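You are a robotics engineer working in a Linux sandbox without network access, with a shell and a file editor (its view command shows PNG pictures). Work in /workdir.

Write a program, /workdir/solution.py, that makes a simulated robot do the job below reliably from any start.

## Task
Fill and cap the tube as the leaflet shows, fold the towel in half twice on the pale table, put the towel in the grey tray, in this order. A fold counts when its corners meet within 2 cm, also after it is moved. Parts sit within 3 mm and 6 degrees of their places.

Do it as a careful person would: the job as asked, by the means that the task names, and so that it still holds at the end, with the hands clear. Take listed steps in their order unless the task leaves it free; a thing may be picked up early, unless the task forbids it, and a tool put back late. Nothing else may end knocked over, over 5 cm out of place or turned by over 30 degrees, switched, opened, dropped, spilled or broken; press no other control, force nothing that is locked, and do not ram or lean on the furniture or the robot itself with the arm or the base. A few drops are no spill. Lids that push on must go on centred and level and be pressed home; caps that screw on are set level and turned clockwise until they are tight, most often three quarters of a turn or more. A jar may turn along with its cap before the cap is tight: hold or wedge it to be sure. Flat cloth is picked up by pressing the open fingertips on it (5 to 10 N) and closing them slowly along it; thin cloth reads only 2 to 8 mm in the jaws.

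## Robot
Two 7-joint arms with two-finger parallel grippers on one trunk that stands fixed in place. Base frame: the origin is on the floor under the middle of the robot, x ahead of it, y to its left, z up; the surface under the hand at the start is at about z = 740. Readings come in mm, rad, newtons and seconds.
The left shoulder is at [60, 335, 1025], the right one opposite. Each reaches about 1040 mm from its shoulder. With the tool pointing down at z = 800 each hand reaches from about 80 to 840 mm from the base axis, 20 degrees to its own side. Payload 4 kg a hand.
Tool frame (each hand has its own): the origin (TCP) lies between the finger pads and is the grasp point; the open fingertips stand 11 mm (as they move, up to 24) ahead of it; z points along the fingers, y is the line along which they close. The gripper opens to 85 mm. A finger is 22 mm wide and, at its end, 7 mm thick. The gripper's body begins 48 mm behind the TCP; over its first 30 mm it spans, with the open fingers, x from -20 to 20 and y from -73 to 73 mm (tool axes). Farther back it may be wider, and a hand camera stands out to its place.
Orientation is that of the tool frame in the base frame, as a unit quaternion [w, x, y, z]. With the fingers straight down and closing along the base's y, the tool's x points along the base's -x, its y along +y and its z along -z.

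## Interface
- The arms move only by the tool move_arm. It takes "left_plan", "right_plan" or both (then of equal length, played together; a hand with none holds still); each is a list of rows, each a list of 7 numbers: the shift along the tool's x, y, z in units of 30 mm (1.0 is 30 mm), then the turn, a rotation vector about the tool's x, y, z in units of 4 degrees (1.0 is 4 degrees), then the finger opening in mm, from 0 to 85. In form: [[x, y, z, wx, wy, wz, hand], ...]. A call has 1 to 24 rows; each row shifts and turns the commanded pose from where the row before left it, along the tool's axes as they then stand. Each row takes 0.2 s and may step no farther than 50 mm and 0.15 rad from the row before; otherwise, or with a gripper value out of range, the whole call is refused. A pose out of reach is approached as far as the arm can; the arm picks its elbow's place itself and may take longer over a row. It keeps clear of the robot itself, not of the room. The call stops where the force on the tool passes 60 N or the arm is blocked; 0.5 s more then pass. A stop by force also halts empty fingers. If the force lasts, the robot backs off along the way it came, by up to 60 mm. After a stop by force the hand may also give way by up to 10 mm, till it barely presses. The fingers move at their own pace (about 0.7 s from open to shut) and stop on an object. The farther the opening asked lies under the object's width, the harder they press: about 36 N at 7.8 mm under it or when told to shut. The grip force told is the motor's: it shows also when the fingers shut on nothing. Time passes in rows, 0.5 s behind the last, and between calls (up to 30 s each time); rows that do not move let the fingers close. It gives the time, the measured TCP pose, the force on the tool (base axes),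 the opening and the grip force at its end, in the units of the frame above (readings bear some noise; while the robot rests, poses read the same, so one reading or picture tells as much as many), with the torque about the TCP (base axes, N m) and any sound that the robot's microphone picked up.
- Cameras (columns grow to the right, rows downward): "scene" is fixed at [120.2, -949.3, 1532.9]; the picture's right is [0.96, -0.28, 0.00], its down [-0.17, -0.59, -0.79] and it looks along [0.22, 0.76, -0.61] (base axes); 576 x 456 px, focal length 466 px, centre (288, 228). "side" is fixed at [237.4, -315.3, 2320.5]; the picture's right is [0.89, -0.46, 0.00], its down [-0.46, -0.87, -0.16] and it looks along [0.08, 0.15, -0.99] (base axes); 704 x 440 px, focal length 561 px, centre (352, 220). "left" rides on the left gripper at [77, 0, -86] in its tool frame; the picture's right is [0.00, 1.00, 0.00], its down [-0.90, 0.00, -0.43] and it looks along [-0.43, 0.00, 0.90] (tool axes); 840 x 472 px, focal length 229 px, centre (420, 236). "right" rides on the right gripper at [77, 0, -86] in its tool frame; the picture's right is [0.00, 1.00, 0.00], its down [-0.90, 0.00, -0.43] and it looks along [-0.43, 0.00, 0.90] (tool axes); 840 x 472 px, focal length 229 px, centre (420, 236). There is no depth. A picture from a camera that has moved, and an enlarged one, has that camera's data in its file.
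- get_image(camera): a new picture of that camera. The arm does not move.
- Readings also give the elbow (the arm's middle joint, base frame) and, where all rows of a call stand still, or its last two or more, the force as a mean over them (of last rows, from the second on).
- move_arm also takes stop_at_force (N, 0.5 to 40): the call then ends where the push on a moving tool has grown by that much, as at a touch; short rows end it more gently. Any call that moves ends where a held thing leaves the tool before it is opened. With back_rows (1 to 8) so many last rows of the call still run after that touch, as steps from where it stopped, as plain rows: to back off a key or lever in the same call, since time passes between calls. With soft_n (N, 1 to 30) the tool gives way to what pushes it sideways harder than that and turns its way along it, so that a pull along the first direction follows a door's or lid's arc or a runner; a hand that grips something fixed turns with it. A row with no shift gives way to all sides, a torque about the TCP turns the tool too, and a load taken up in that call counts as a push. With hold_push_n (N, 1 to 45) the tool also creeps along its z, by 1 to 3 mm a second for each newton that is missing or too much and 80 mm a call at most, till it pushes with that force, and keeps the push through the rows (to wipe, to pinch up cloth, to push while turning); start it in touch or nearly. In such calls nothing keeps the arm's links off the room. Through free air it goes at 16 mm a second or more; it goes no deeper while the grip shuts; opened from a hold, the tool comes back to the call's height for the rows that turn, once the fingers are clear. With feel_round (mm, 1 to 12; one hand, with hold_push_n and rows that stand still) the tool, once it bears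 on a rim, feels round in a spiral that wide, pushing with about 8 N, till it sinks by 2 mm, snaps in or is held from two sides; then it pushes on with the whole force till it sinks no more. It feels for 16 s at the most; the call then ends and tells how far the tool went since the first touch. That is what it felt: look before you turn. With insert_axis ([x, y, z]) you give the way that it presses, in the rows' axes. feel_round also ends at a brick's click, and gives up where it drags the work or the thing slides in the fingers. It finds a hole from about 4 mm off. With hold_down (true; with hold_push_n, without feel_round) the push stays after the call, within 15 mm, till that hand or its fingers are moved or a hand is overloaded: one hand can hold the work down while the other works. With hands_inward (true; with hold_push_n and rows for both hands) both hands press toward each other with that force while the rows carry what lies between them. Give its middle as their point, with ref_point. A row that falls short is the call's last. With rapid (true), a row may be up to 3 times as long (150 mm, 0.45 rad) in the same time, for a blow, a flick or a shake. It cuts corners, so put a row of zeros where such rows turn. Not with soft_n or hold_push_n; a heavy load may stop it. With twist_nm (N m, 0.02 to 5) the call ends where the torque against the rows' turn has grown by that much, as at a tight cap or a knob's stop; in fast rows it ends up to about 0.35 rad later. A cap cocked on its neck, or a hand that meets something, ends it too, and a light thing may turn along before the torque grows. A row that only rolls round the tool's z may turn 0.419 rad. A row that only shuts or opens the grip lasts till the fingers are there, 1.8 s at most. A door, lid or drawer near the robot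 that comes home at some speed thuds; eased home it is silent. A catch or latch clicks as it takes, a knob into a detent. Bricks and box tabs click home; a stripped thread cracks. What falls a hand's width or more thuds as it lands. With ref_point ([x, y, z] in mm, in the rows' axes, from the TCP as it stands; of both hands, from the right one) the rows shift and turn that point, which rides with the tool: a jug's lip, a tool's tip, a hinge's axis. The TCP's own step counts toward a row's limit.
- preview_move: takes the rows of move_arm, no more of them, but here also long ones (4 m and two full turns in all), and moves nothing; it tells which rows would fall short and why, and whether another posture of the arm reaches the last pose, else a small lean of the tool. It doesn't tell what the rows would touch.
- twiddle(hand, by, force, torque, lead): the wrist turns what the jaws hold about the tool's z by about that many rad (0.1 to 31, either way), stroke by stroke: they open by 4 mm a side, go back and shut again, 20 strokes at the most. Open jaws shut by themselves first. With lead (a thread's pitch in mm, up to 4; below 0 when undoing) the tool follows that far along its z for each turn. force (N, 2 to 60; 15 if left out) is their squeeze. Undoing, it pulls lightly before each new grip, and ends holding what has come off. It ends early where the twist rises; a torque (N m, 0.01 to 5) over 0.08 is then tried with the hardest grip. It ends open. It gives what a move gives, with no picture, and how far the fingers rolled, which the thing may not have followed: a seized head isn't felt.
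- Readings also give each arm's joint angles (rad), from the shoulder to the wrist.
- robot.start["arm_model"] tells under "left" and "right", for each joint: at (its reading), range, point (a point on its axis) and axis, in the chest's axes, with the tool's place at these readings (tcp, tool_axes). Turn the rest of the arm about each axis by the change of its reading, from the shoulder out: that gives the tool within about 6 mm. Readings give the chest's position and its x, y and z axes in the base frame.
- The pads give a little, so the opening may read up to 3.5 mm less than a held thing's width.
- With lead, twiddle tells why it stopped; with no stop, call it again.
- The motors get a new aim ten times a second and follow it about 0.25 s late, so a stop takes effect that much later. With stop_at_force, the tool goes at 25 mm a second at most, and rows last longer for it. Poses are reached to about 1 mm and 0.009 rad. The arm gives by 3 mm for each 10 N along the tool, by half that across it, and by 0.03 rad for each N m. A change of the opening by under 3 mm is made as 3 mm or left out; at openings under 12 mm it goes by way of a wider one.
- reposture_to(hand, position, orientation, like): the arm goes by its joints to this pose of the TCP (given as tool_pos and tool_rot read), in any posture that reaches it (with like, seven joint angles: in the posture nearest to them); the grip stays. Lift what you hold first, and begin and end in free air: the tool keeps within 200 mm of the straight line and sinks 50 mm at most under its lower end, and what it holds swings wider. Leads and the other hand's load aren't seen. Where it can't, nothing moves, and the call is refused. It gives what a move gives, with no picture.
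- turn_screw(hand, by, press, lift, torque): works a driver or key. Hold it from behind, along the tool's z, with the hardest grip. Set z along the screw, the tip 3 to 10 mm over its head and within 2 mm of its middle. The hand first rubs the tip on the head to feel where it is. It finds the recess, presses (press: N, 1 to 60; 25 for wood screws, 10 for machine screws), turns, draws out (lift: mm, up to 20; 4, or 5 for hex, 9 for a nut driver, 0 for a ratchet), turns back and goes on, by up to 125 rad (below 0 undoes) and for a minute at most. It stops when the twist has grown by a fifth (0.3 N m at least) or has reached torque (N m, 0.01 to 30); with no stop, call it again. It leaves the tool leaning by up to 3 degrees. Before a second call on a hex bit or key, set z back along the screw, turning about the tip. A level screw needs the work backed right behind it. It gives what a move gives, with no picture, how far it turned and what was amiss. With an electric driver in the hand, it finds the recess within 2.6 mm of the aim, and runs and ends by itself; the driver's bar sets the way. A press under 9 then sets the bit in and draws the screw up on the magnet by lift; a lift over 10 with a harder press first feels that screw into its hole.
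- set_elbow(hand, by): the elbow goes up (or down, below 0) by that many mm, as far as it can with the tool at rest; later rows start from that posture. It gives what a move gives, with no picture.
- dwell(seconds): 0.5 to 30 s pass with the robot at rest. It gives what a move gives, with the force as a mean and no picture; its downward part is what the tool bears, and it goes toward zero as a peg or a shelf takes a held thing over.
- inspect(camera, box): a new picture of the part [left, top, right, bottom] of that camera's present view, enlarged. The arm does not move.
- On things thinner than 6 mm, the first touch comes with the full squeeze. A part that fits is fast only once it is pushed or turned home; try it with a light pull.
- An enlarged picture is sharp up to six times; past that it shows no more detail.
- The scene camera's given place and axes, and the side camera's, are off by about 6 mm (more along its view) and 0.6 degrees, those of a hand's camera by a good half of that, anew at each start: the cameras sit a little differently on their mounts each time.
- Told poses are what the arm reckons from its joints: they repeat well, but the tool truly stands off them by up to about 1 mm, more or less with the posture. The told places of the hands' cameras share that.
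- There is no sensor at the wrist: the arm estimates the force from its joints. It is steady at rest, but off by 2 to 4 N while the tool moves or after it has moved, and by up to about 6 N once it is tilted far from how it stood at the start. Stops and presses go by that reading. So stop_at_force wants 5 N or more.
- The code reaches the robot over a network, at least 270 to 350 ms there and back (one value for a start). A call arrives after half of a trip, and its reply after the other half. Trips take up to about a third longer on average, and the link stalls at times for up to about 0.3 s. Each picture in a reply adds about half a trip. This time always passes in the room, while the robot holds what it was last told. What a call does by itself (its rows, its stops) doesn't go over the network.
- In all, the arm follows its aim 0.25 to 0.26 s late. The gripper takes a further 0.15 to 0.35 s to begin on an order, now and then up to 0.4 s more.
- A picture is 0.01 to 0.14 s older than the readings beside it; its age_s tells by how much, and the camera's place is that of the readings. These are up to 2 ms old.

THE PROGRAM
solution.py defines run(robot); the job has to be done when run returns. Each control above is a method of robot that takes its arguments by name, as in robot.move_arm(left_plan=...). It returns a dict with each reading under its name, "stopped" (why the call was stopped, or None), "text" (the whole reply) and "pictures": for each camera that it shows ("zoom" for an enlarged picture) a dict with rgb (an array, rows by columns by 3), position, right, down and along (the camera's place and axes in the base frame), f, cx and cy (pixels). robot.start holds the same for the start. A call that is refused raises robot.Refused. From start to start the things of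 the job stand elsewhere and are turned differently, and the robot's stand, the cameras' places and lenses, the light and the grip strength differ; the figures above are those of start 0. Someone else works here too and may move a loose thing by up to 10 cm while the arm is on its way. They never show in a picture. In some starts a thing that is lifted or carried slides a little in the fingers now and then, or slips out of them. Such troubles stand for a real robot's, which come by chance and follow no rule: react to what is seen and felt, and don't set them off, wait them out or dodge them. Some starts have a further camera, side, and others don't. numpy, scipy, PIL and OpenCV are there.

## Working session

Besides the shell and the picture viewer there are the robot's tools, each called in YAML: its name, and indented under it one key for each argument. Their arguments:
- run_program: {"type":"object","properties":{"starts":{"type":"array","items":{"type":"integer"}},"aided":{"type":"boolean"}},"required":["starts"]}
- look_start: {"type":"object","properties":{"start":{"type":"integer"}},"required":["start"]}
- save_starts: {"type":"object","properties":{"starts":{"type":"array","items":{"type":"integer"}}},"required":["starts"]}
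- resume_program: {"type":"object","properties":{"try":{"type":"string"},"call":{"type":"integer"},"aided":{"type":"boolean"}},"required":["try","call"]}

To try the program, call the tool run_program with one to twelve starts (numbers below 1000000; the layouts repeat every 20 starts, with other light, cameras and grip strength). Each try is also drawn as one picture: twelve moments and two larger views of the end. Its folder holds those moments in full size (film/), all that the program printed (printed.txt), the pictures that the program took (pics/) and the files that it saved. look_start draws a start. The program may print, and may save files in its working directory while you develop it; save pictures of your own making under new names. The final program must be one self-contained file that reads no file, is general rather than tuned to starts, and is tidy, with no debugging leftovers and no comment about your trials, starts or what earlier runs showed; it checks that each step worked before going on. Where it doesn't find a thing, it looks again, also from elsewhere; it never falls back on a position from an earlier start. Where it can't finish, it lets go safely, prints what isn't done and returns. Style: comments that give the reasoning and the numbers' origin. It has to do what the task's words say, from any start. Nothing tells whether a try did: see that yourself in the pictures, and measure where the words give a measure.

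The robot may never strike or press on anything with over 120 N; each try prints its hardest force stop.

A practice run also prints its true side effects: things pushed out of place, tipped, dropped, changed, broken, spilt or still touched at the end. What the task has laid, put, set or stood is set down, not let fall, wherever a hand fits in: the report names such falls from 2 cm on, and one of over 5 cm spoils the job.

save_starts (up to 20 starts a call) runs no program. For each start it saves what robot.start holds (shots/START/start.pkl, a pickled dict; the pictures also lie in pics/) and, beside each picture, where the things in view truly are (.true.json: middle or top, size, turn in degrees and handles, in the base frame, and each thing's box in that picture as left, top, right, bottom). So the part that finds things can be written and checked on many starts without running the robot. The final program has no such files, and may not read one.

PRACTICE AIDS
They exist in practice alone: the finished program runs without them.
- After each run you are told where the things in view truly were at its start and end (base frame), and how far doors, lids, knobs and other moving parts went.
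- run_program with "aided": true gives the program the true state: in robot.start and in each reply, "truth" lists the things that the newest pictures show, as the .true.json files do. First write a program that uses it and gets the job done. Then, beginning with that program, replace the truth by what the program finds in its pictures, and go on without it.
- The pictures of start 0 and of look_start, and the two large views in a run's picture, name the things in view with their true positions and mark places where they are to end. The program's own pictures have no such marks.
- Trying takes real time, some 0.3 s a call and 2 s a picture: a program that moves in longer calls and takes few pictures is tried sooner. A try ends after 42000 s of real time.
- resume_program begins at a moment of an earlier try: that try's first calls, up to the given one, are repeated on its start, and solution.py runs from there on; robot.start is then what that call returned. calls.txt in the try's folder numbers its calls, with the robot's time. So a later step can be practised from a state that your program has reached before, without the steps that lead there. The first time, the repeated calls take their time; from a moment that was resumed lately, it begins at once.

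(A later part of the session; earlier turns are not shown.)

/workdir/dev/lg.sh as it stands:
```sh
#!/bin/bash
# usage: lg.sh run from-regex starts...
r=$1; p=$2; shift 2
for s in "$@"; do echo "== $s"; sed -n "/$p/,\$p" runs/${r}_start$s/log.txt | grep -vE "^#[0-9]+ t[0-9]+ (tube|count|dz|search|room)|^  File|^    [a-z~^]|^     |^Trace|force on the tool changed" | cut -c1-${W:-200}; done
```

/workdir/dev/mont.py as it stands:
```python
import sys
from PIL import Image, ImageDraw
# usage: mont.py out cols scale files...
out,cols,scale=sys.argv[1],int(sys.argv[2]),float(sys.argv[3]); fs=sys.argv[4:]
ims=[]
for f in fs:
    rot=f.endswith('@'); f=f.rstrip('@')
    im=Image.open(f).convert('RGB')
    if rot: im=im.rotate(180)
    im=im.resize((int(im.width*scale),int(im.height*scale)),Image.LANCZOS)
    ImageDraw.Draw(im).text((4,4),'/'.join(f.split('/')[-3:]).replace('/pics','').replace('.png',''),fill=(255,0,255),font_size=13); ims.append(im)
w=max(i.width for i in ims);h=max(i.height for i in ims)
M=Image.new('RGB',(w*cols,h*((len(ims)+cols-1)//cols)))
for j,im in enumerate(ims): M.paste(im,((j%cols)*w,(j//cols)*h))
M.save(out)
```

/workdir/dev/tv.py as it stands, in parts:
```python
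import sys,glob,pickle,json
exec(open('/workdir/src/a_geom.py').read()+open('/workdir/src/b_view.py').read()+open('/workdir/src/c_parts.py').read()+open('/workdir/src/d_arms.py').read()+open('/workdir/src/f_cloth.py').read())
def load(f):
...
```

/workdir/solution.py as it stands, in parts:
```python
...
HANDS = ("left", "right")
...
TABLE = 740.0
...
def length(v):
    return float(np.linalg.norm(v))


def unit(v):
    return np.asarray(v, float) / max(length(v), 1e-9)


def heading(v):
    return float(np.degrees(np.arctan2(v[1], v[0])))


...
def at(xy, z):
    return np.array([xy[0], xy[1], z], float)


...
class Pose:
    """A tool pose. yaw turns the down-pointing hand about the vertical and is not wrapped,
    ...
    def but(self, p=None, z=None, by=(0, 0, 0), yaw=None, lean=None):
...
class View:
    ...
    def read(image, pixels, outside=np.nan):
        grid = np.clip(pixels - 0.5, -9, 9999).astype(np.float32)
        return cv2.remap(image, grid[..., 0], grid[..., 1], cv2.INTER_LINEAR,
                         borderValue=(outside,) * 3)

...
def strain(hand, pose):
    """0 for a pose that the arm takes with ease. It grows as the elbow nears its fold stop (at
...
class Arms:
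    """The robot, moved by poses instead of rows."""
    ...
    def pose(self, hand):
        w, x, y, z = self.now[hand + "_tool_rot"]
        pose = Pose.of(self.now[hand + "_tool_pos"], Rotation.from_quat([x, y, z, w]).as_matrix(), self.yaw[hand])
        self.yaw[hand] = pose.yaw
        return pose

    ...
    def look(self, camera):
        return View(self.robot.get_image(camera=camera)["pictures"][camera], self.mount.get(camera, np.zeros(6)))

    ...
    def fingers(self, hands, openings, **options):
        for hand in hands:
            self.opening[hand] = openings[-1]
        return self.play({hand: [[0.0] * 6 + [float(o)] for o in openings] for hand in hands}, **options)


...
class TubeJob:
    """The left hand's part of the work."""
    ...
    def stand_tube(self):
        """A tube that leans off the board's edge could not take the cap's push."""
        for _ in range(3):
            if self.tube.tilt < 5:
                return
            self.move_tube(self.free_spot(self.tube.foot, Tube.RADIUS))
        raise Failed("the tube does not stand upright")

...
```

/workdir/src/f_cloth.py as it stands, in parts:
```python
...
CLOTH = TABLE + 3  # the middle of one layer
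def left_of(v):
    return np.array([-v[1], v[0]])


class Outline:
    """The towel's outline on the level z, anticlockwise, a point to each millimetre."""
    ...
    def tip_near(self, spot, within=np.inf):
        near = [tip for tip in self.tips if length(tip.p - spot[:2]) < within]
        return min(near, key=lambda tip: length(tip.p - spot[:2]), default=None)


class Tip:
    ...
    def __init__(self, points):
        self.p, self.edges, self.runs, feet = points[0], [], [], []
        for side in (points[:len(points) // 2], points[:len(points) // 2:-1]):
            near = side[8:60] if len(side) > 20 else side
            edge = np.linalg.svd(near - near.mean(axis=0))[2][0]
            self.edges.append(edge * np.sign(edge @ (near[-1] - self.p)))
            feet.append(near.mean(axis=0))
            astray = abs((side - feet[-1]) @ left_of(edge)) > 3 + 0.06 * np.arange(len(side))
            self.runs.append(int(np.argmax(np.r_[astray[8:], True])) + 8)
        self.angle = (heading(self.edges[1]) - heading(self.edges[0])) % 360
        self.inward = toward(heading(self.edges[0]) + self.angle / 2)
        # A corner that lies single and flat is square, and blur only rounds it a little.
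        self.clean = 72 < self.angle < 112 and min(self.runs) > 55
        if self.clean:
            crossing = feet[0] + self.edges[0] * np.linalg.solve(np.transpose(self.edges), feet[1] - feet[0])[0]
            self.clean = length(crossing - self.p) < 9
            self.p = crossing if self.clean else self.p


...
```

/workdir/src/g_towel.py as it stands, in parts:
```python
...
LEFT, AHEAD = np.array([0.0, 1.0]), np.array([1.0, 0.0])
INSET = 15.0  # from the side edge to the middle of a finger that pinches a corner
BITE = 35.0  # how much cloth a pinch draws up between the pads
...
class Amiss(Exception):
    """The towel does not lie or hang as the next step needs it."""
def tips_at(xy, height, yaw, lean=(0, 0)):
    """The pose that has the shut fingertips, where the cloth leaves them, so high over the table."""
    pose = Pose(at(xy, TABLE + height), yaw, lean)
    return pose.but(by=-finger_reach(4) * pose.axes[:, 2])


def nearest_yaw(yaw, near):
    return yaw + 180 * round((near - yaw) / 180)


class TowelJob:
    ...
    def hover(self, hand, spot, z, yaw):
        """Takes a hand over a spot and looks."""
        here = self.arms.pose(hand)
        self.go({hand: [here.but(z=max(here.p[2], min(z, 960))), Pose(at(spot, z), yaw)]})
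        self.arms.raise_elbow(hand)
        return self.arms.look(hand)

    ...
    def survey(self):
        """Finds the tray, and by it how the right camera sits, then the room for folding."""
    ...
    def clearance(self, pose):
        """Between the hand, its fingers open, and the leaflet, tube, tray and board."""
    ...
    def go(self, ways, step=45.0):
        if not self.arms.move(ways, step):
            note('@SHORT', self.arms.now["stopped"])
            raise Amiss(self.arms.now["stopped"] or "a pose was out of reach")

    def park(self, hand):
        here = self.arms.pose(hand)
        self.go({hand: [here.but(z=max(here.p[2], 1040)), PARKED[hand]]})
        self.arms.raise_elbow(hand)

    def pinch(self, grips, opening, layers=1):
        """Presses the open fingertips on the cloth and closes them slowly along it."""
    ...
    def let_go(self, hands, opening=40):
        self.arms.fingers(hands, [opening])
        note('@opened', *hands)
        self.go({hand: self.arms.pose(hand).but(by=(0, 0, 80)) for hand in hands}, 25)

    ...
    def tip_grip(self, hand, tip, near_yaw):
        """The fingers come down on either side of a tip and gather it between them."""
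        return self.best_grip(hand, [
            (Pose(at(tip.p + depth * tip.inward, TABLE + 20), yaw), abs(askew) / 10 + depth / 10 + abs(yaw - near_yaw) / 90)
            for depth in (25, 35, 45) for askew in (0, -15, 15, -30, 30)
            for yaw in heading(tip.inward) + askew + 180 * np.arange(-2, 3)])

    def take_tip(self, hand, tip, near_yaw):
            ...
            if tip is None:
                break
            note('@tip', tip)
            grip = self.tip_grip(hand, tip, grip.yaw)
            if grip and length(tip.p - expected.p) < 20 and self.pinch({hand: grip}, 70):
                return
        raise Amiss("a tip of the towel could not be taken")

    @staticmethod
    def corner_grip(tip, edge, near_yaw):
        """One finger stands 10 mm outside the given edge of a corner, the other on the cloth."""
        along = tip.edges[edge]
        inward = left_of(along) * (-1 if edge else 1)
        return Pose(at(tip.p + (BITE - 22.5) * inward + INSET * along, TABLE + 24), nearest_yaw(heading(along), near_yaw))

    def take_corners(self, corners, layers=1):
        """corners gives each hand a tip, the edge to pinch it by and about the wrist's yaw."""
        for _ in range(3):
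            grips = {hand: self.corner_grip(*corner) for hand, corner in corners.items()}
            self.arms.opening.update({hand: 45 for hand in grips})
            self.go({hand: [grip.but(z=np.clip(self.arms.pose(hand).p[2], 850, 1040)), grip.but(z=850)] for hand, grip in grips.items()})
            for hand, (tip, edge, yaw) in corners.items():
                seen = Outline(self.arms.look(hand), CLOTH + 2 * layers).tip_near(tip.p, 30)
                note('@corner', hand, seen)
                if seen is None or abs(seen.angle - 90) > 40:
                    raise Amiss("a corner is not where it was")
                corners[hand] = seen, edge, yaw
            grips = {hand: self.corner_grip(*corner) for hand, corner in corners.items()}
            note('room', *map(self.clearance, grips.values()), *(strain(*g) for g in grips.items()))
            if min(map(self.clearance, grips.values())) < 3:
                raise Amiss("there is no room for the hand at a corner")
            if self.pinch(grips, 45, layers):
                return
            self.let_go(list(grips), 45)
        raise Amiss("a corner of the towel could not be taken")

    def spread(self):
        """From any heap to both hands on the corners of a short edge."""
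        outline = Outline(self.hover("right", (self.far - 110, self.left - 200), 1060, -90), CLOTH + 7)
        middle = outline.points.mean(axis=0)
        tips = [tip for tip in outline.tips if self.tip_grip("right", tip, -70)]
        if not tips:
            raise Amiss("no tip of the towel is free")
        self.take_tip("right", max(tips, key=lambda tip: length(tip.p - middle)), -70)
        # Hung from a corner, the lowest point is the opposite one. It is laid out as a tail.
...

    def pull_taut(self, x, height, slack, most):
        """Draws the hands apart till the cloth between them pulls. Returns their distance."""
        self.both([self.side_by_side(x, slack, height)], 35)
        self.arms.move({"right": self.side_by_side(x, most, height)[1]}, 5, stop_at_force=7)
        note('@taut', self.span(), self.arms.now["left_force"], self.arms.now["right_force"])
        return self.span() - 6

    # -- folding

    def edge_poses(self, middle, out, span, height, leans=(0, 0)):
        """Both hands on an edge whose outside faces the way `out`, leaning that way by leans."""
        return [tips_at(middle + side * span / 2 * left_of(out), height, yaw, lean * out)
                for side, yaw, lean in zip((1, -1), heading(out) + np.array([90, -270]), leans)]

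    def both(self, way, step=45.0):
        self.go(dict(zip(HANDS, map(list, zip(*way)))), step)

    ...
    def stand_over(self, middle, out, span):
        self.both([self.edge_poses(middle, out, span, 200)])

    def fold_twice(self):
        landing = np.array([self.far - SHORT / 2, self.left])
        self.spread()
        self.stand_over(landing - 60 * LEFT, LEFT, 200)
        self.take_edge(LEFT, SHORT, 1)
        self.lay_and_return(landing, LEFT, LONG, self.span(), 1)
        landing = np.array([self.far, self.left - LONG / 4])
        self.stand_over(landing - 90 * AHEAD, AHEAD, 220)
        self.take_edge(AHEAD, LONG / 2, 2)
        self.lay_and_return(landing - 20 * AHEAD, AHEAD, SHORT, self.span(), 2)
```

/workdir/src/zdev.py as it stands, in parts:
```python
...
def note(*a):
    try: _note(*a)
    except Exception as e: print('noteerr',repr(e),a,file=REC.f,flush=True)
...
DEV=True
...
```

run_program:
  starts: [0,2,4,7,8,14]
  aided: true

```text
start 0: the program ran to its end; ended at 144 s after 61 calls; force stops 0; side effects: none; picture: runs/016_start0/film.png
truly, at the start (base frame, mm): clear tube middle [503.0, 201.0, 837.0], turned -99.0 degrees; practice shuttle middle [294.0, 255.0, 790.0], turned 95.0 degrees; practice shuttle middle [372.0, 285.0, 790.0], turned -165.0 degrees; practice shuttle middle [462.0, 306.0, 790.0], turned -138.0 degrees; practice shuttle middle [403.0, 163.0, 790.0], turned 95.0 degrees; pull cap middle [299.0, 153.0, 761.0], turned 95.0 degrees; towel middle [338.0, -124.0, 761.0], its own corners [[247.0, -118.0, 743.0], [323.0, -68.0, 743.0], [306.0, -39.0, 774.0], [440.0, -260.0, 754.0]], 25% lying open; pale table top [615.0, -125.0, 740.0], turned -90.0 degrees; grey tray top [419.0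, -487.0, 744.0], turned 91.0 degrees; shuttle board middle [398.0, 213.0, 746.0], turned -85.0 degrees; tube leaflet middle [743.0, -179.0, 873.0], turned -89.0 degrees
truly, at the end (base frame, mm): clear tube middle [503.0, 201.0, 837.0], turned -99.0 degrees; practice shuttle middle [294.0, 255.0, 790.0], turned 95.0 degrees; practice shuttle middle [372.0, 285.0, 790.0], turned -165.0 degrees; practice shuttle middle [462.0, 306.0, 790.0], turned -138.0 degrees; practice shuttle middle [403.0, 163.0, 790.0], turned 95.0 degrees; pull cap middle [299.0, 153.0, 761.0], turned 95.0 degrees; towel middle [361.0, -164.0, 748.0], its own corners [[494.0, -35.0, 743.0], [286.0, 88.0, 759.0], [515.0, -298.0, 743.0], [281.0, -399.0, 787.0]], 60% lying open; pale table top [615.0, -125.0, 740.0], turned -90.0 degrees; grey tray top [419.0, -487.0, 744.0], turned 91.0 degrees; shuttle board middle [398.0, 213.0, 746.0], turned -85.0 degrees; tube leaflet middle [743.0, -179.0, 873.0], turned -89.0 degrees
EXC Amiss('a corner is not where it was')

start 2: the program ran to its end; ended at 139 s after 61 calls; force stops 0; side effects: none; picture: runs/016_start2/film.png
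truly, at the start (base frame, mm): clear tube middle [493.0, 159.0, 837.0], turned -95.0 degrees; practice shuttle middle [299.0, 277.0, 790.0], turned 85.0 degrees; practice shuttle middle [392.0, 299.0, 790.0], turned 143.0 degrees; practice shuttle middle [498.0, 261.0, 790.0], turned 85.0 degrees; practice shuttle middle [390.0, 167.0, 790.0], turned 85.0 degrees; pull cap middle [293.0, 115.0, 759.0], turned -92.0 degrees; towel middle [391.0, -144.0, 762.0], its own corners [[302.0, -143.0, 743.0], [372.0, -91.0, 744.0], [358.0, -55.0, 769.0], [507.0, -269.0, 758.0]], 26% lying open; pale table top [615.0, -125.0, 740.0], turned -90.0 degrees; grey tray top [400.0, -482.0, 744.0], turned 91.0 degrees; shuttle board middle [394.0, 217.0, 746.0], turned -95.0 degrees; grey tray middle [400.0, -482.0, 755.0], turned -89.0 degrees
truly, at the end (base frame, mm): clear tube middle [493.0, 159.0, 837.0], turned -95.0 degrees; practice shuttle middle [299.0, 277.0, 790.0], turned 85.0 degrees; practice shuttle middle [392.0, 299.0, 790.0], turned 143.0 degrees; practice shuttle middle [498.0, 261.0, 790.0], turned 85.0 degrees; practice shuttle middle [390.0, 167.0, 790.0], turned 85.0 degrees; pull cap middle [293.0, 115.0, 759.0], turned -92.0 degrees; towel middle [322.0, -141.0, 752.0], its own corners [[239.0, 35.0, 747.0], [396.0, 41.0, 743.0], [393.0, -181.0, 751.0], [263.0, -378.0, 777.0]], 43% lying open; pale table top [615.0, -125.0, 740.0], turned -90.0 degrees; grey tray top [400.0, -482.0, 744.0], turned 91.0 degrees; tube leaflet middle [751.0, -83.0, 873.0], turned -108.0 degrees; shuttle board middle [394.0, 217.0, 746.0], turned -95.0 degrees
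EXC Amiss('no straight edge with two corners shows')

start 4: the program ran to its end; ended at 116 s after 49 calls; force stops 0; side effects: court towel is still touched; picture: runs/016_start4/film.png
truly, at the start (base frame, mm): clear tube middle [510.0, 173.0, 837.0], turned -162.0 degrees; practice shuttle middle [295.0, 333.0, 787.0], turned 179.0 degrees; practice shuttle middle [404.0, 297.0, 790.0], turned 107.0 degrees; practice shuttle middle [497.0, 322.0, 790.0], turned -8.0 degrees; practice shuttle middle [425.0, 112.0, 787.0], turned -83.0 degrees; pull cap middle [321.0, 158.0, 761.0], turned -168.0 degrees; towel middle [412.0, -179.0, 761.0], its own corners [[317.0, -177.0, 743.0], [386.0, -122.0, 743.0], [408.0, -80.0, 747.0], [518.0, -307.0, 750.0]], 29% lying open; pale table top [615.0, -125.0, 740.0], turned -90.0 degrees; grey tray top [403.0, -485.0, 744.0], turned 100.0 degrees; shuttle board middle [416.0, 229.0, 746.0], turned -86.0 degrees
truly, at the end (base frame, mm): clear tube middle [510.0, 173.0, 837.0], turned -162.0 degrees; practice shuttle middle [295.0, 333.0, 787.0], turned 179.0 degrees; practice shuttle middle [404.0, 297.0, 790.0], turned 107.0 degrees; practice shuttle middle [497.0, 322.0, 790.0], turned -8.0 degrees; practice shuttle middle [425.0, 112.0, 787.0], turned -83.0 degrees; pull cap middle [321.0, 158.0, 761.0], turned -168.0 degrees; towel middle [296.0, -287.0, 759.0], its own corners [[390.0, -151.0, 746.0], [285.0, -192.0, 772.0], [344.0, -361.0, 743.0], [302.0, -511.0, 796.0]], 29% lying open; pale table top [615.0, -125.0, 740.0], turned -90.0 degrees; grey tray top [403.0, -485.0, 744.0], turned 100.0 degrees; grey tray middle [403.0, -485.0, 755.0], turned -80.0 degrees; shuttle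 board middle [416.0, 229.0, 746.0], turned -86.0 degrees; red t-shirt middle [667.0, -694.0, 772.0], its own corners (two of the hem, then the upper outer ends) [[746.0, -689.0, 741.0], [674.0, -698.0, 741.0], [618.0, -596.0, 741.0], [722.0, -771.0, 741.0]], the middle of its top edge [584.0, -672.0, 745.0], 21% lying open
EXC Amiss('a corner is not where it was')

start 7: the program ran to its end; ended at 107 s after 47 calls; force stops 0; side effects: court towel is still touched; picture: runs/016_start7/film.png
truly, at the start (base frame, mm): clear tube middle [546.0, 216.0, 837.0], turned -94.0 degrees; practice shuttle middle [338.0, 304.0, 790.0], turned 64.0 degrees; practice shuttle middle [450.0, 326.0, 790.0], turned 86.0 degrees; practice shuttle middle [567.0, 379.0, 787.0], turned -90.0 degrees; practice shuttle middle [443.0, 224.0, 790.0], turned 86.0 degrees; pull cap middle [340.0, 172.0, 760.0], turned 28.0 degrees; towel middle [477.0, -116.0, 760.0], its own corners [[382.0, -133.0, 743.0], [436.0, -62.0, 743.0], [434.0, -35.0, 759.0], [619.0, -211.0, 752.0]], 27% lying open; pale table top [665.0, -75.0, 740.0], turned -90.0 degrees; grey tray top [473.0, -445.0, 744.0], turned 91.0 degrees; shuttle board middle [446.0, 274.0, 746.0], turned -94.0 degrees
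truly, at the end (base frame, mm): clear tube middle [546.0, 216.0, 837.0], turned -94.0 degrees; practice shuttle middle [338.0, 304.0, 790.0], turned 64.0 degrees; practice shuttle middle [450.0, 326.0, 790.0], turned 86.0 degrees; practice shuttle middle [567.0, 379.0, 787.0], turned -90.0 degrees; practice shuttle middle [443.0, 224.0, 790.0], turned 86.0 degrees; pull cap middle [340.0, 172.0, 760.0], turned 28.0 degrees; towel middle [324.0, -235.0, 757.0], its own corners [[430.0, -213.0, 764.0], [355.0, -211.0, 779.0], [496.0, -294.0, 743.0], [303.0, -413.0, 808.0]], 40% lying open; pale table top [665.0, -75.0, 740.0], turned -90.0 degrees; grey tray top [473.0, -445.0, 744.0], turned 91.0 degrees; grey tray middle [473.0, -445.0, 755.0], turned -89.0 degrees; tube leaflet middle [798.0, -35.0, 873.0], turned -91.0 degrees; shuttle board middle [446.0, 274.0, 746.0], turned -94.0 degrees
EXC Amiss('the next corner does not show')

start 8: the program ran to its end; ended at 106 s after 47 calls; force stops 0; side effects: none; picture: runs/016_start8/film.png
truly, at the start (base frame, mm): clear tube middle [563.0, 223.0, 837.0], turned -89.0 degrees; practice shuttle middle [357.0, 321.0, 790.0], turned 91.0 degrees; practice shuttle middle [457.0, 323.0, 790.0], turned 91.0 degrees; practice shuttle middle [556.0, 364.0, 790.0], turned 9.0 degrees; practice shuttle middle [464.0, 182.0, 790.0], turned 164.0 degrees; pull cap middle [355.0, 219.0, 761.0], turned 91.0 degrees; towel middle [429.0, -22.0, 761.0], its own corners [[334.0, -24.0, 743.0], [400.0, 33.0, 744.0], [399.0, 66.0, 747.0], [550.0, -137.0, 758.0]], 27% lying open; pale table top [665.0, -75.0, 740.0], turned -90.0 degrees; grey tray top [424.0, -439.0, 744.0], turned 94.0 degrees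; shuttle board middle [458.0, 271.0, 746.0], turned -89.0 degrees; tube leaflet middle [774.0, -102.0, 873.0], turned -103.0 degrees
truly, at the end (base frame, mm): clear tube middle [563.0, 223.0, 837.0], turned -89.0 degrees; practice shuttle middle [357.0, 321.0, 790.0], turned 91.0 degrees; practice shuttle middle [457.0, 323.0, 790.0], turned 91.0 degrees; practice shuttle middle [556.0, 364.0, 790.0], turned 9.0 degrees; practice shuttle middle [464.0, 198.0, 790.0], turned 172.0 degrees; pull cap middle [355.0, 219.0, 761.0], turned 91.0 degrees; towel middle [433.0, 43.0, 761.0], its own corners [[333.0, 59.0, 743.0], [294.0, 105.0, 762.0], [475.0, 78.0, 757.0], [512.0, 66.0, 742.0]], 26% lying open; pale table top [665.0, -75.0, 740.0], turned -90.0 degrees; grey tray top [424.0, -439.0, 744.0], turned 94.0 degrees; grey tray middle [424.0, -439.0, 755.0], turned -86.0 degrees; tube leaflet middle [774.0, -102.0, 873.0], turned -103.0 degrees; shuttle board middle [458.0, 271.0, 746.0], turned -89.0 degrees
EXC Amiss('the next corner does not show')

start 14: the program ran to its end; ended at 126 s after 62 calls; force stops 0; side effects: court towel is still touched; picture: runs/016_start14/film.png
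truly, at the start (base frame, mm): clear tube middle [449.0, 117.0, 835.0], turned 77.0 degrees; practice shuttle middle [269.0, 289.0, 790.0], turned 89.0 degrees; practice shuttle middle [356.0, 329.0, 790.0], turned 60.0 degrees; practice shuttle middle [465.0, 318.0, 790.0], turned -156.0 degrees; practice shuttle middle [359.0, 235.0, 790.0], turned -160.0 degrees; pull cap middle [264.0, 187.0, 761.0], turned 89.0 degrees; towel middle [480.0, -132.0, 762.0], its own corners [[391.0, -133.0, 743.0], [465.0, -79.0, 743.0], [443.0, -48.0, 774.0], [597.0, -256.0, 751.0]], 25% lying open; pale table top [615.0, -125.0, 740.0], turned -90.0 degrees; grey tray top [387.0, -486.0, 744.0], turned 90.0 degrees; shuttle board middle [368.0, 235.0, 746.0], turned -91.0 degrees; tube leaflet middle [684.0, -75.0, 873.0], turned -79.0 degrees
truly, at the end (base frame, mm): clear tube middle [450.0, 183.0, 837.0], turned 76.0 degrees; practice shuttle middle [269.0, 289.0, 790.0], turned 89.0 degrees; practice shuttle middle [356.0, 329.0, 790.0], turned 60.0 degrees; practice shuttle middle [465.0, 318.0, 790.0], turned -156.0 degrees; practice shuttle middle [359.0, 235.0, 790.0], turned -160.0 degrees; pull cap middle [264.0, 187.0, 761.0], turned 89.0 degrees; towel middle [288.0, -253.0, 759.0], its own corners [[327.0, -117.0, 743.0], [305.0, -15.0, 748.0], [399.0, -334.0, 743.0], [284.0, -485.0, 797.0]], 37% lying open; pale table top [615.0, -125.0, 740.0], turned -90.0 degrees; grey tray top [387.0, -486.0, 744.0], turned 90.0 degrees; grey tray middle [387.0, -486.0, 755.0], turned -90.0 degrees; tube leaflet middle [684.0, -75.0, 873.0], turned -79.0 degrees; shuttle board middle [368.0, 235.0, 746.0], turned -91.0 degrees; red t-shirt middle [667.0, -694.0, 772.0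], its own corners (two of the hem, then the upper outer ends) [[746.0, -690.0, 741.0], [674.0, -698.0, 741.0], [618.0, -596.0, 741.0], [722.0, -771.0, 741.0]], the middle of its top edge [583.0, -672.0, 745.0], 21% lying open
EXC Amiss('the next corner does not show')
```

```bash
cd /workdir; W=210 dev/lg.sh 016 '@tail' 0 2 4 7 8 14 | grep -vE "@lifted|@corner|@opened"
```

```text
== 0
#32 t77 @tail <416,3 a93 r118/188 C> | 369,-154,0 417,6,0 371,-249,59 378,-339,283
#36 t88 @pinched left | 373,-149,0 421,-10,0 383,-239,61 378,-339,283 | l 404,-14,0 w4.4
#40 t100 @taut 536.9 [0.2, -2.5, -0.5] [-0.5, 4.3, -0.7] | 450,-98,132 498,73,297 533,-306,152 500,-493,327
#40 t100 @diagonal | 450,-98,132 498,73,297 533,-306,152 500,-493,327
#41 t104 @laid | 389,-91,0 301,76,52 439,-301,0 308,-486,81
#45 t109 @flaps <382,-248 a70 r8/200> <316,-62 a88 r126/136 C> <208,-124 a80 r73/128 C> | 367,-129,0 316,-61,0 461,-328,0 308,-487,82
#49 t119 @pinched left | 369,-129,0 306,-68,0 461,-328,0 308,-487,82 | l 313,-83,0 w4.0
#52 t128 @taut 460.4 [0.3, 0.0, -1.2] [-0.3, 0.5, -0.9] | 527,-39,105 525,77,317 602,-309,133 526,-413,347
#53 t129 @long | 527,-39,105 525,77,317 601,-309,133 526,-413,347
#55 t134 @flat | 494,-35,0 292,76,37 515,-298,0 304,-408,65
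#59 t141 @edge <248,-454 a31 r120/94> <514,-297 a90 r191/301 C> <491,-36 a93 r266/137 C> <263,80 a57 r160/113> <284,-55 a85 r101/153 C> <286,-348 a40 r96/97> <271,-374 a141 r83/66> | 494,-35,0 286,88,16 515,-29
<run_path>.Amiss: a corner is not where it was
== 2
#34 t77 @tail <315,-20 a84 r59/153 C> | 444,-175,3 316,-23,0 358,-281,54 372,-376,285
#38 t88 @pinched left | 441,-165,3 327,-35,-1 363,-271,57 372,-376,285 | l 314,-47,0 w4.0
#42 t99 @taut 538.2 [0.7, -4.6, -0.4] [0.3, 3.5, -0.7] | 476,-144,130 494,34,297 562,-351,145 496,-531,328
#42 t99 @diagonal | 476,-144,130 494,34,297 562,-351,145 496,-531,328
#43 t102 @laid | 409,-140,3 296,37,52 458,-332,0 303,-523,83
#47 t108 @flaps <241,-203 a124 r275/8> <409,-301 a6 r78/216> <397,-166 a91 r96/103 C> <320,-126 a66 r67/94> <302,-60 a71 r8/18> <240,-70 a82 r99/63 C> | 401,-167,3 305,-59,0 469,-350,2 304,-524,84
#51 t117 @pinched left | 388,-160,5 317,-62,0 469,-350,2 303,-523,84 | l 380,-175,0 w4.0
#54 t125 @taut 421.1 [1.2, -5.1, -0.6] [-0.3, 2.0, -1.4] | 519,35,322 461,25,97 539,-200,192 521,-414,349
#55 t127 @long | 519,35,322 461,34,100 539,-200,193 521,-414,349
#57 t131 @flat | 285,39,42 396,41,0 402,-185,0 299,-406,65
#61 t138 @edge <232,-114 a77 r180/148 C> <384,-84 a87 r61/135 C> <397,-101 a26 r104/67> <441,37 a77 r129/86 C> <231,29 a90 r155/233 C> | 239,35,4 396,41,0 393,-181,8 263,-378,34
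<run_path>.Amiss: no straight edge with two corners shows
== 4
#34 t79 @tail <438,-37 a82 r70/60> | 251,-104,0 477,-73,22 364,-376,54 386,-372,259
#36 t82 @tip <427,-27 a83 r71/8> | 251,-104,0 477,-73,22 364,-376,53 386,-372,259
#38 t92 @pinched left | 251,-104,0 451,-74,-2 354,-374,53 386,-372,259 | l 431,-53,0 w7.7
#42 t104 @taut 528.5 [-0.1, -4.4, -0.9] [-0.1, 4.5, 2.0] | 484,-116,118 519,17,284 479,-319,175 503,-521,298
#42 t104 @diagonal | 484,-116,118 519,17,284 479,-319,175 503,-521,298
#43 t107 @laid | 405,-106,3 322,24,40 337,-312,0 301,-510,51
#47 t113 @flaps <252,-191 a123 r127/91> <354,-250 a80 r108/129 C> <387,-153 a87 r169/105 C> <243,-111 a63 r91/169> | 390,-151,3 285,-192,29 344,-361,0 302,-511,53
<run_path>.Amiss: a corner is not where it was
== 7
#34 t76 @tail <269,-19 a99 r195/83 C> | 427,-24,0 353,-13,0 324,-231,55 376,-328,266
#38 t87 @pinched left | 423,-19,0 352,-8,0 318,-215,60 376,-328,266 | l 296,-24,3 w5.2
#42 t96 @taut 470.8 [1.7, -5.6, 1.1] [-0.8, 6.5, 0.3] | 555,25,269 458,39,208 518,-333,89 499,-423,311
#42 t96 @diagonal | 555,25,269 458,39,208 518,-333,89 499,-423,311
#43 t100 @laid | 358,36,23 318,53,8 473,-316,0 303,-412,65
#47 t106 @flaps <491,-296 a28 r243/322> <332,-80 a104 r137/103 C> <232,-147 a57 r343/142> | 430,-213,21 355,-211,36 496,-294,0 303,-413,65
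<run_path>.Amiss: the next corner does not show
== 8
#34 t77 @tail <417,-3 a94 r8/8> | 315,-124,7 422,-6,15 395,-230,57 375,-311,281
#36 t80 @tip <420,-4 a123 r70/8> | 315,-124,7 422,-6,15 395,-230,57 375,-311,281
#38 t87 @pinched left | 316,-124,5 417,-9,26 398,-225,58 375,-311,281 | l 411,-27,1 w11.2
   #42 stopped in row 20 (right hand): the held thing left the tool; the commanded pose is now the measured one
#42 t97 @taut 538.7 [2.6, -1.2, -1.7] [-1.5, 1.0, -0.1] | 483,110,161 496,100,323 499,160,0 532,85,0
#42 t97 @diagonal | 483,110,161 496,100,323 499,160,0 532,85,0
#43 t100 @laid | 333,60,0 296,99,77 474,78,15 512,66,-1
#47 t106 @flaps <350,-10 a113 r8/8> <598,80 a73 r155/71 C> <274,105 a61 r8/336> <263,82 a52 r65/8> | 333,59,0 294,105,19 475,78,14 512,66,-1
<run_path>.Amiss: the next corner does not show
== 14
#49 t94 @tail <387,-10 a60 r8/211> | 291,-162,0 362,-2,4 364,-249,64 326,-361,251
#51 t98 @tip <389,-7 a64 r8/217> | 291,-162,0 362,-2,4 364,-249,64 326,-361,251
#53 t105 @pinched left | 292,-162,0 379,-13,5 365,-248,64 326,-361,251 | l 376,-29,-3 w12.1
#57 t116 @taut 513.1 [-0.6, -2.5, -1.7] [0.4, 3.5, -1.3] | 421,-93,165 447,55,304 484,-340,135 449,-493,297
#57 t116 @diagonal | 421,-93,165 447,55,304 484,-340,135 449,-493,297
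#58 t119 @laid | 335,-94,0 285,57,61 396,-320,0 284,-485,53
#62 t125 @flaps <224,-174 a124 r134/109> <331,-235 a62 r185/135> <306,-16 a57 r68/8> <218,-73 a105 r112/79 C> | 327,-117,0 305,-15,5 399,-334,0 284,-485,54
<run_path>.Amiss: the next corner does not show
```

```bash
cd /workdir && ls runs/016_start2/*.png | xargs -n1 basename | tr '\n' ' '; python3 dev/mont.py /tmp/m.png 3 0.62 runs/016_start2/{034_left,047_left,061_right}.png runs/016_start{0/045,4/047,7/047}_left.png runs/016_start{7/034,8/034,14/049}_left.png; python3 - <<'E'
from PIL import Image
im=Image.open('/workdir/runs/016_start2/056_scene.png').crop((40,60,380,330)).resize((1020,810),Image.LANCZOS); im.save('/tmp/m2.png')
E
```

```text
002_left.png 005_left.png 007_left.png 009_left.png 011_left.png 012_leftz.png 015_right.png 018_right.png 020_right.png 023_right.png 025_right.png 027_right.png 034_left.png 036_left.png 047_left.png 049_left.png 056_scene.png 061_right.png film.png 
```

View /tmp/m.png

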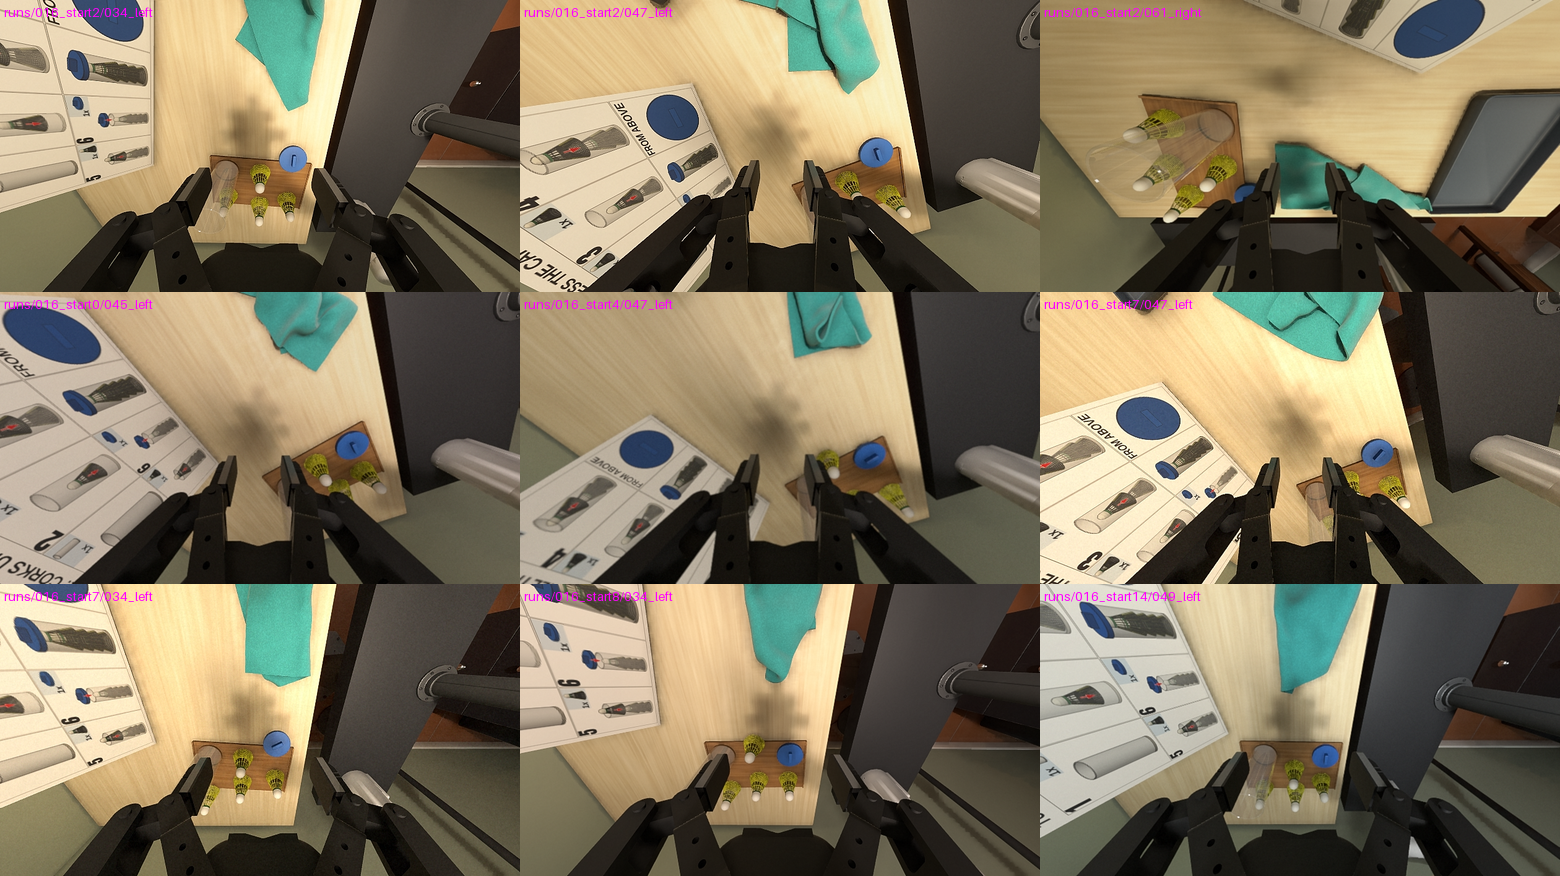

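View /tmp/m2.png

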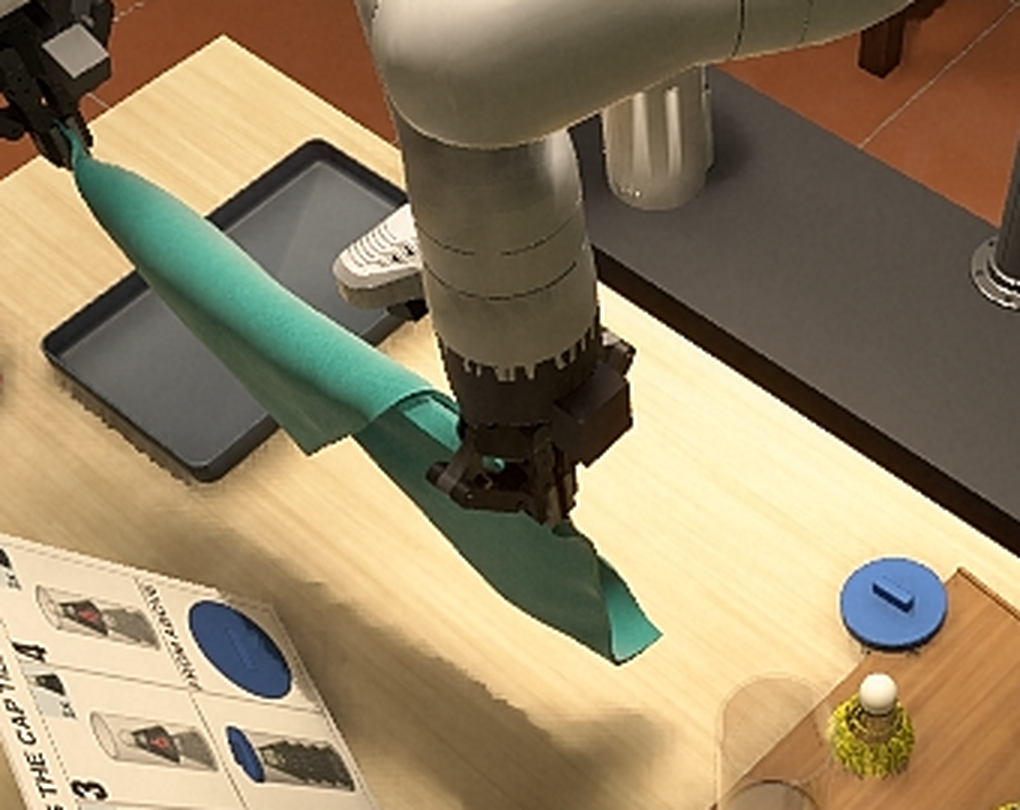

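```bash
cd /workdir && W=200 dev/lg.sh 015 '@hang' 4 | grep -vE "@lifted|@corner|@opened|landed"; python3 - <<'E'
from PIL import Image
a=Image.open('/workdir/runs/015_start4/054_scene.png').crop((150,0,390,220)).resize((720,660),Image.LANCZOS)
b=Image.open('/workdir/runs/015_start4/044_right.png').crop((330,100,700,330)).resize((1062,660),Image.LANCZOS)
M=Image.new('RGB',(1782,660)); M.paste(a,(0,0)); M.paste(b,(720,0)); M.save('/tmp/m.png')
E
```

```text
== 4
#30 t69 @hang | 277,2,113 452,81,41 336,3,328 388,-30,532
#33 t76 @tail <463,14 a74 r130/65 C> | 312,-175,0 459,12,5 380,-362,51 384,-373,262
#37 t86 @pinched left | 313,-172,0 458,2,-2 371,-358,50 383,-373,262 | l 454,-4,1 w3.5
#39 t91 @diagonal | 514,-42,93 507,48,270 512,-309,110 518,-440,298
#40 t94 @laid | 455,-42,3 297,46,25 427,-303,0 308,-436,54
#44 t103 @flaps <268,-455 a21 r107/8> <424,-305 a88 r110/118 C> <450,-43 a91 r198/217 C> <278,29 a64 r305/192> | 455,-42,3 297,46,26 427,-303,0 294,-414,37
#48 t110 @pinched right | 447,-56,5 295,45,26 432,-289,0 300,-401,35 | r 432,-48,1 w4.5
#51 t116 @taut 241.9 [3.1, 0.2, -1.9] [-4.3, 1.1, 2.2] | 553,-91,250 295,-98,227 490,-201,0 345,-299,0
#53 t120 @hanging | 552,22,453 298,18,425 367,56,112 468,-8,33 | l 298,40,443 w3.1 r 534,10,441 w3.8
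#55 t125 @turning | 550,-215,203 294,-228,176 336,-20,12 454,-18,0
#56 t127 @halfway | 551,-112,133 294,-123,103 335,-20,11 454,-18,0
#59 t131 @down [336.3 -21.2] [548.9  49.4] | 551,-75,11 287,-86,0 332,-22,11 454,-18,0 | l 297,-75,5 w3.1 r 535,-74,4 w3.8
#61 t136 @folded | 547,-54,5 291,-80,6 345,-19,13 458,-22,0
#65 t138 @edge <270,-199 a76 r113/80 C> <368,-221 a40 r80/113> <546,-212 a94 r105/126 C> <546,-65 a77 r75/103 C> <455,-27 a105 r79/8> | 547,-54,5 291,-80,6 345,-19,13 458,-22,0
<run_path>.Amiss: no straight edge with two corners shows
```

View /tmp/m.png

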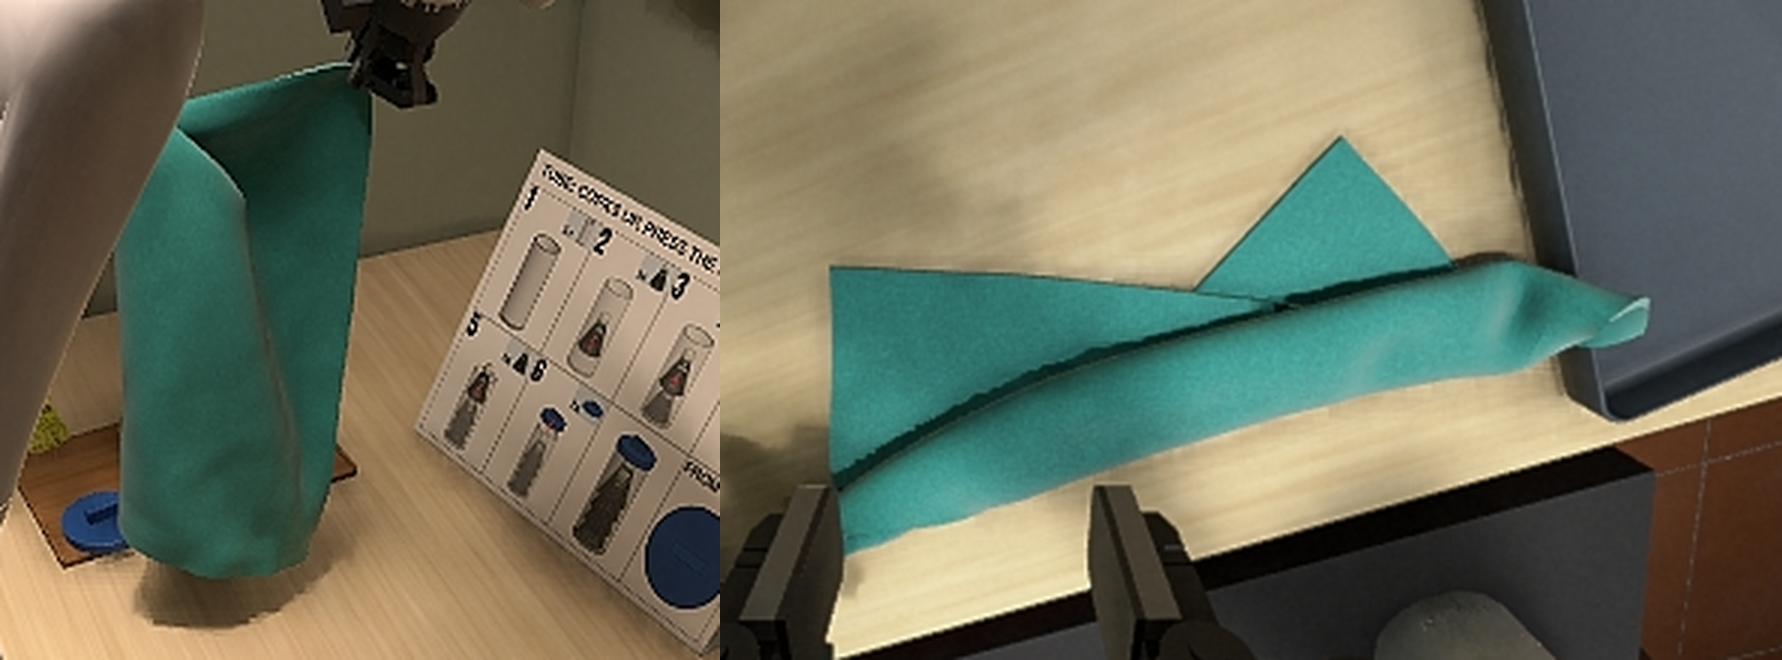

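```bash
cd /workdir
python3 - <<'E'
s=open('src/f_cloth.py').read()
s=s.replace("""        self.p, self.edges, self.runs, feet = points[0], [], [], []
        for side in (points[:len(points) // 2], points[:len(points) // 2:-1]):
""","""        self.sides = points[:len(points) // 2], points[:len(points) // 2:-1]
        self.p, self.edges, self.runs, feet = points[0], [], [], []
        for side in self.sides:
""")
open('src/f_cloth.py','w').write(s)
s=open('src/g_towel.py').read()
i=s.index("    @staticmethod\n    def corner_grip"); j=s.index("    def take_corners")
s=s[:i]+'''    @staticmethod
    def hem_grip(tip, edge, near_yaw, run=INSET):
        """One finger stands 10 mm outside the given edge, so far from its corner, the other on the cloth."""
        point, along = tip.p + run * tip.edges[edge], tip.edges[edge]
        if run > 60:  # farther off, the edge may have curved away
            point, along = tip.sides[edge][run], unit(tip.sides[edge][run + 10] - tip.sides[edge][run - 30])
        inward = left_of(along) * (-1 if edge else 1)
        return Pose(at(point + (BITE - 22.5) * inward, TABLE + 24), nearest_yaw(heading(along), near_yaw))

'''+s[j:]
s=s.replace("self.corner_grip(","self.hem_grip(")
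i=s.index("    def spread(self):"); j=s.index("    # -- folding")
s=s[:i]+'''    def lay_tail(self, yaw):
        """Hung from a corner, the towel's lowest point is the opposite one. It lands on a slope
        and is dragged a little, or else it would curl under. Returns it as it then lies."""
        x, y = self.far - 170, self.left - 50
        here = self.arms.pose("right")
        self.go({"right": [here.but(z=max(here.p[2], 950)), Pose([x, y - 60, 1290], yaw, (20, 15)), Pose([x, y, 1310], yaw, (20, 20))]}, 35)
        self.arms.fingers(["right"], [0] * 6)  # till it has stopped swinging
        note('@hang')
        self.go({"right": [Pose([x, y - 90, 1260], yaw, (15, 12)), Pose([x, y - 430, 1020], yaw)]}, 35)
        tips = Outline(self.hover("left", (x + 10, y - 90), 1030, 170)).tips
        tail = max(tips, key=lambda tip: tip.p[1], default=None)
        note('@tail', yaw, tail)
        return tail

    def long_hem_grips(self, tail):
        """For both hands, on the tail's corner and as far along its long hem as that lies open."""
        if tail is None or not tail.clean:
            return None
        # The diagonal, along which it was dragged, is nearer to the long hem than to the short.
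        edge = int(np.argmin([e[1] for e in tail.edges]))
        corner = self.hem_grip(tail, edge, 270)
        for run in range(min(tail.runs[edge] - 15, 280), 135, -10):
            grip = self.hem_grip(tail, edge, -270, run)
            if min(self.clearance(corner), self.clearance(grip)) > 6 and strain("right", grip) < 3:
                return {"left": corner, "right": grip}
        return None

    def spread(self):
        """From any heap to a short hem that lies flat and open on the left."""
        outline = Outline(self.hover("right", (self.far - 110, self.left - 200), 1060, -90), CLOTH + 7)
        middle = outline.points.mean(axis=0)
        tips = [tip for tip in outline.tips if self.tip_grip("right", tip, -70)]
        if not tips:
            raise Amiss("no tip of the towel is free")
        self.take_tip("right", max(tips, key=lambda tip: length(tip.p - middle)), -70)
        for n, yaw in enumerate(YAWS):
            grips = self.long_hem_grips(self.lay_tail(yaw))
            if grips and n >= 4:
                break
            self.park("left")
        else:
            raise Amiss("no corner lay open at the end of the tail")
        here = self.arms.pose("right")
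        self.go({"right": here.but(z=830, by=(0, -100))}, 30)
        self.let_go(["right"], 50)
        note('@freed')
        grips = self.long_hem_grips(Outline(self.arms.look("left")).tip_near(grips["left"].p, 90))
        if not grips:
            raise Amiss("the tail's corner has closed up")
        self.arms.opening.update(left=45, right=45)
        self.go({hand: [grip.but(z=960), grip.but(z=850)] for hand, grip in grips.items()})
        if not self.pinch(grips, 45):
            raise Amiss("the long hem could not be taken")
        # Nothing lay across that stretch of hem, so the short hem now hangs straight under the
        # left hand. The rest gathers under the right one.
        span = self.span()
        middle = np.array([self.far - 30, self.left - 50 - span / 2])

        def poses(x, height, lean=0):
            return [tips_at((x, self.left - 50 - side * span), height, yaw, (lean, 0)) for side, yaw in ((0, 270), (1, -270))]

        self.both([poses(self.far - 120, 250), poses(self.far - 60, 440, 20)], 35)
        self.arms.fingers(HANDS, [0] * 4)
        note('@long', span)
        if DEV: self.arms.look('scene')
        self.both([poses(self.far, 320, 15), poses(self.far - 20, 270, 10), poses(self.far - 270, 50, -15), poses(self.far - 290, 12, -15)], 30)
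        note('@flat')
        self.let_go(HANDS)

'''+s[j:]
s=s.replace("        middle = np.array([self.far - 30, self.left - 50 - span / 2])\n","")
s=s.replace("self.stand_over(landing - 60 * LEFT, LEFT, 200)","self.stand_over(landing - 50 * LEFT, LEFT, 200)")
open('src/g_towel.py','w').write(s)
E
cat > dev/x15.py <<'E'
def job(robot):
    global YAWS
    g=int(robot.start['left_tool_pos'][0]*10)%3
    YAWS=list(np.roll([-70,-160,-250],g))*3
    arms=Arms(robot)
    arms.go("right", Pose([400, -400, 1080], -10))
    tj=TubeJob(arms); tj.survey(); tj.stand_tube()
    w=TowelJob(arms,tj.board,tj.tube); w.survey(); w.fold_twice()
E
cat src/[a-g]_*.py src/zdev.py dev/x15.py > solution.py && python3 -m py_compile solution.py
```

```text
(no output)
```

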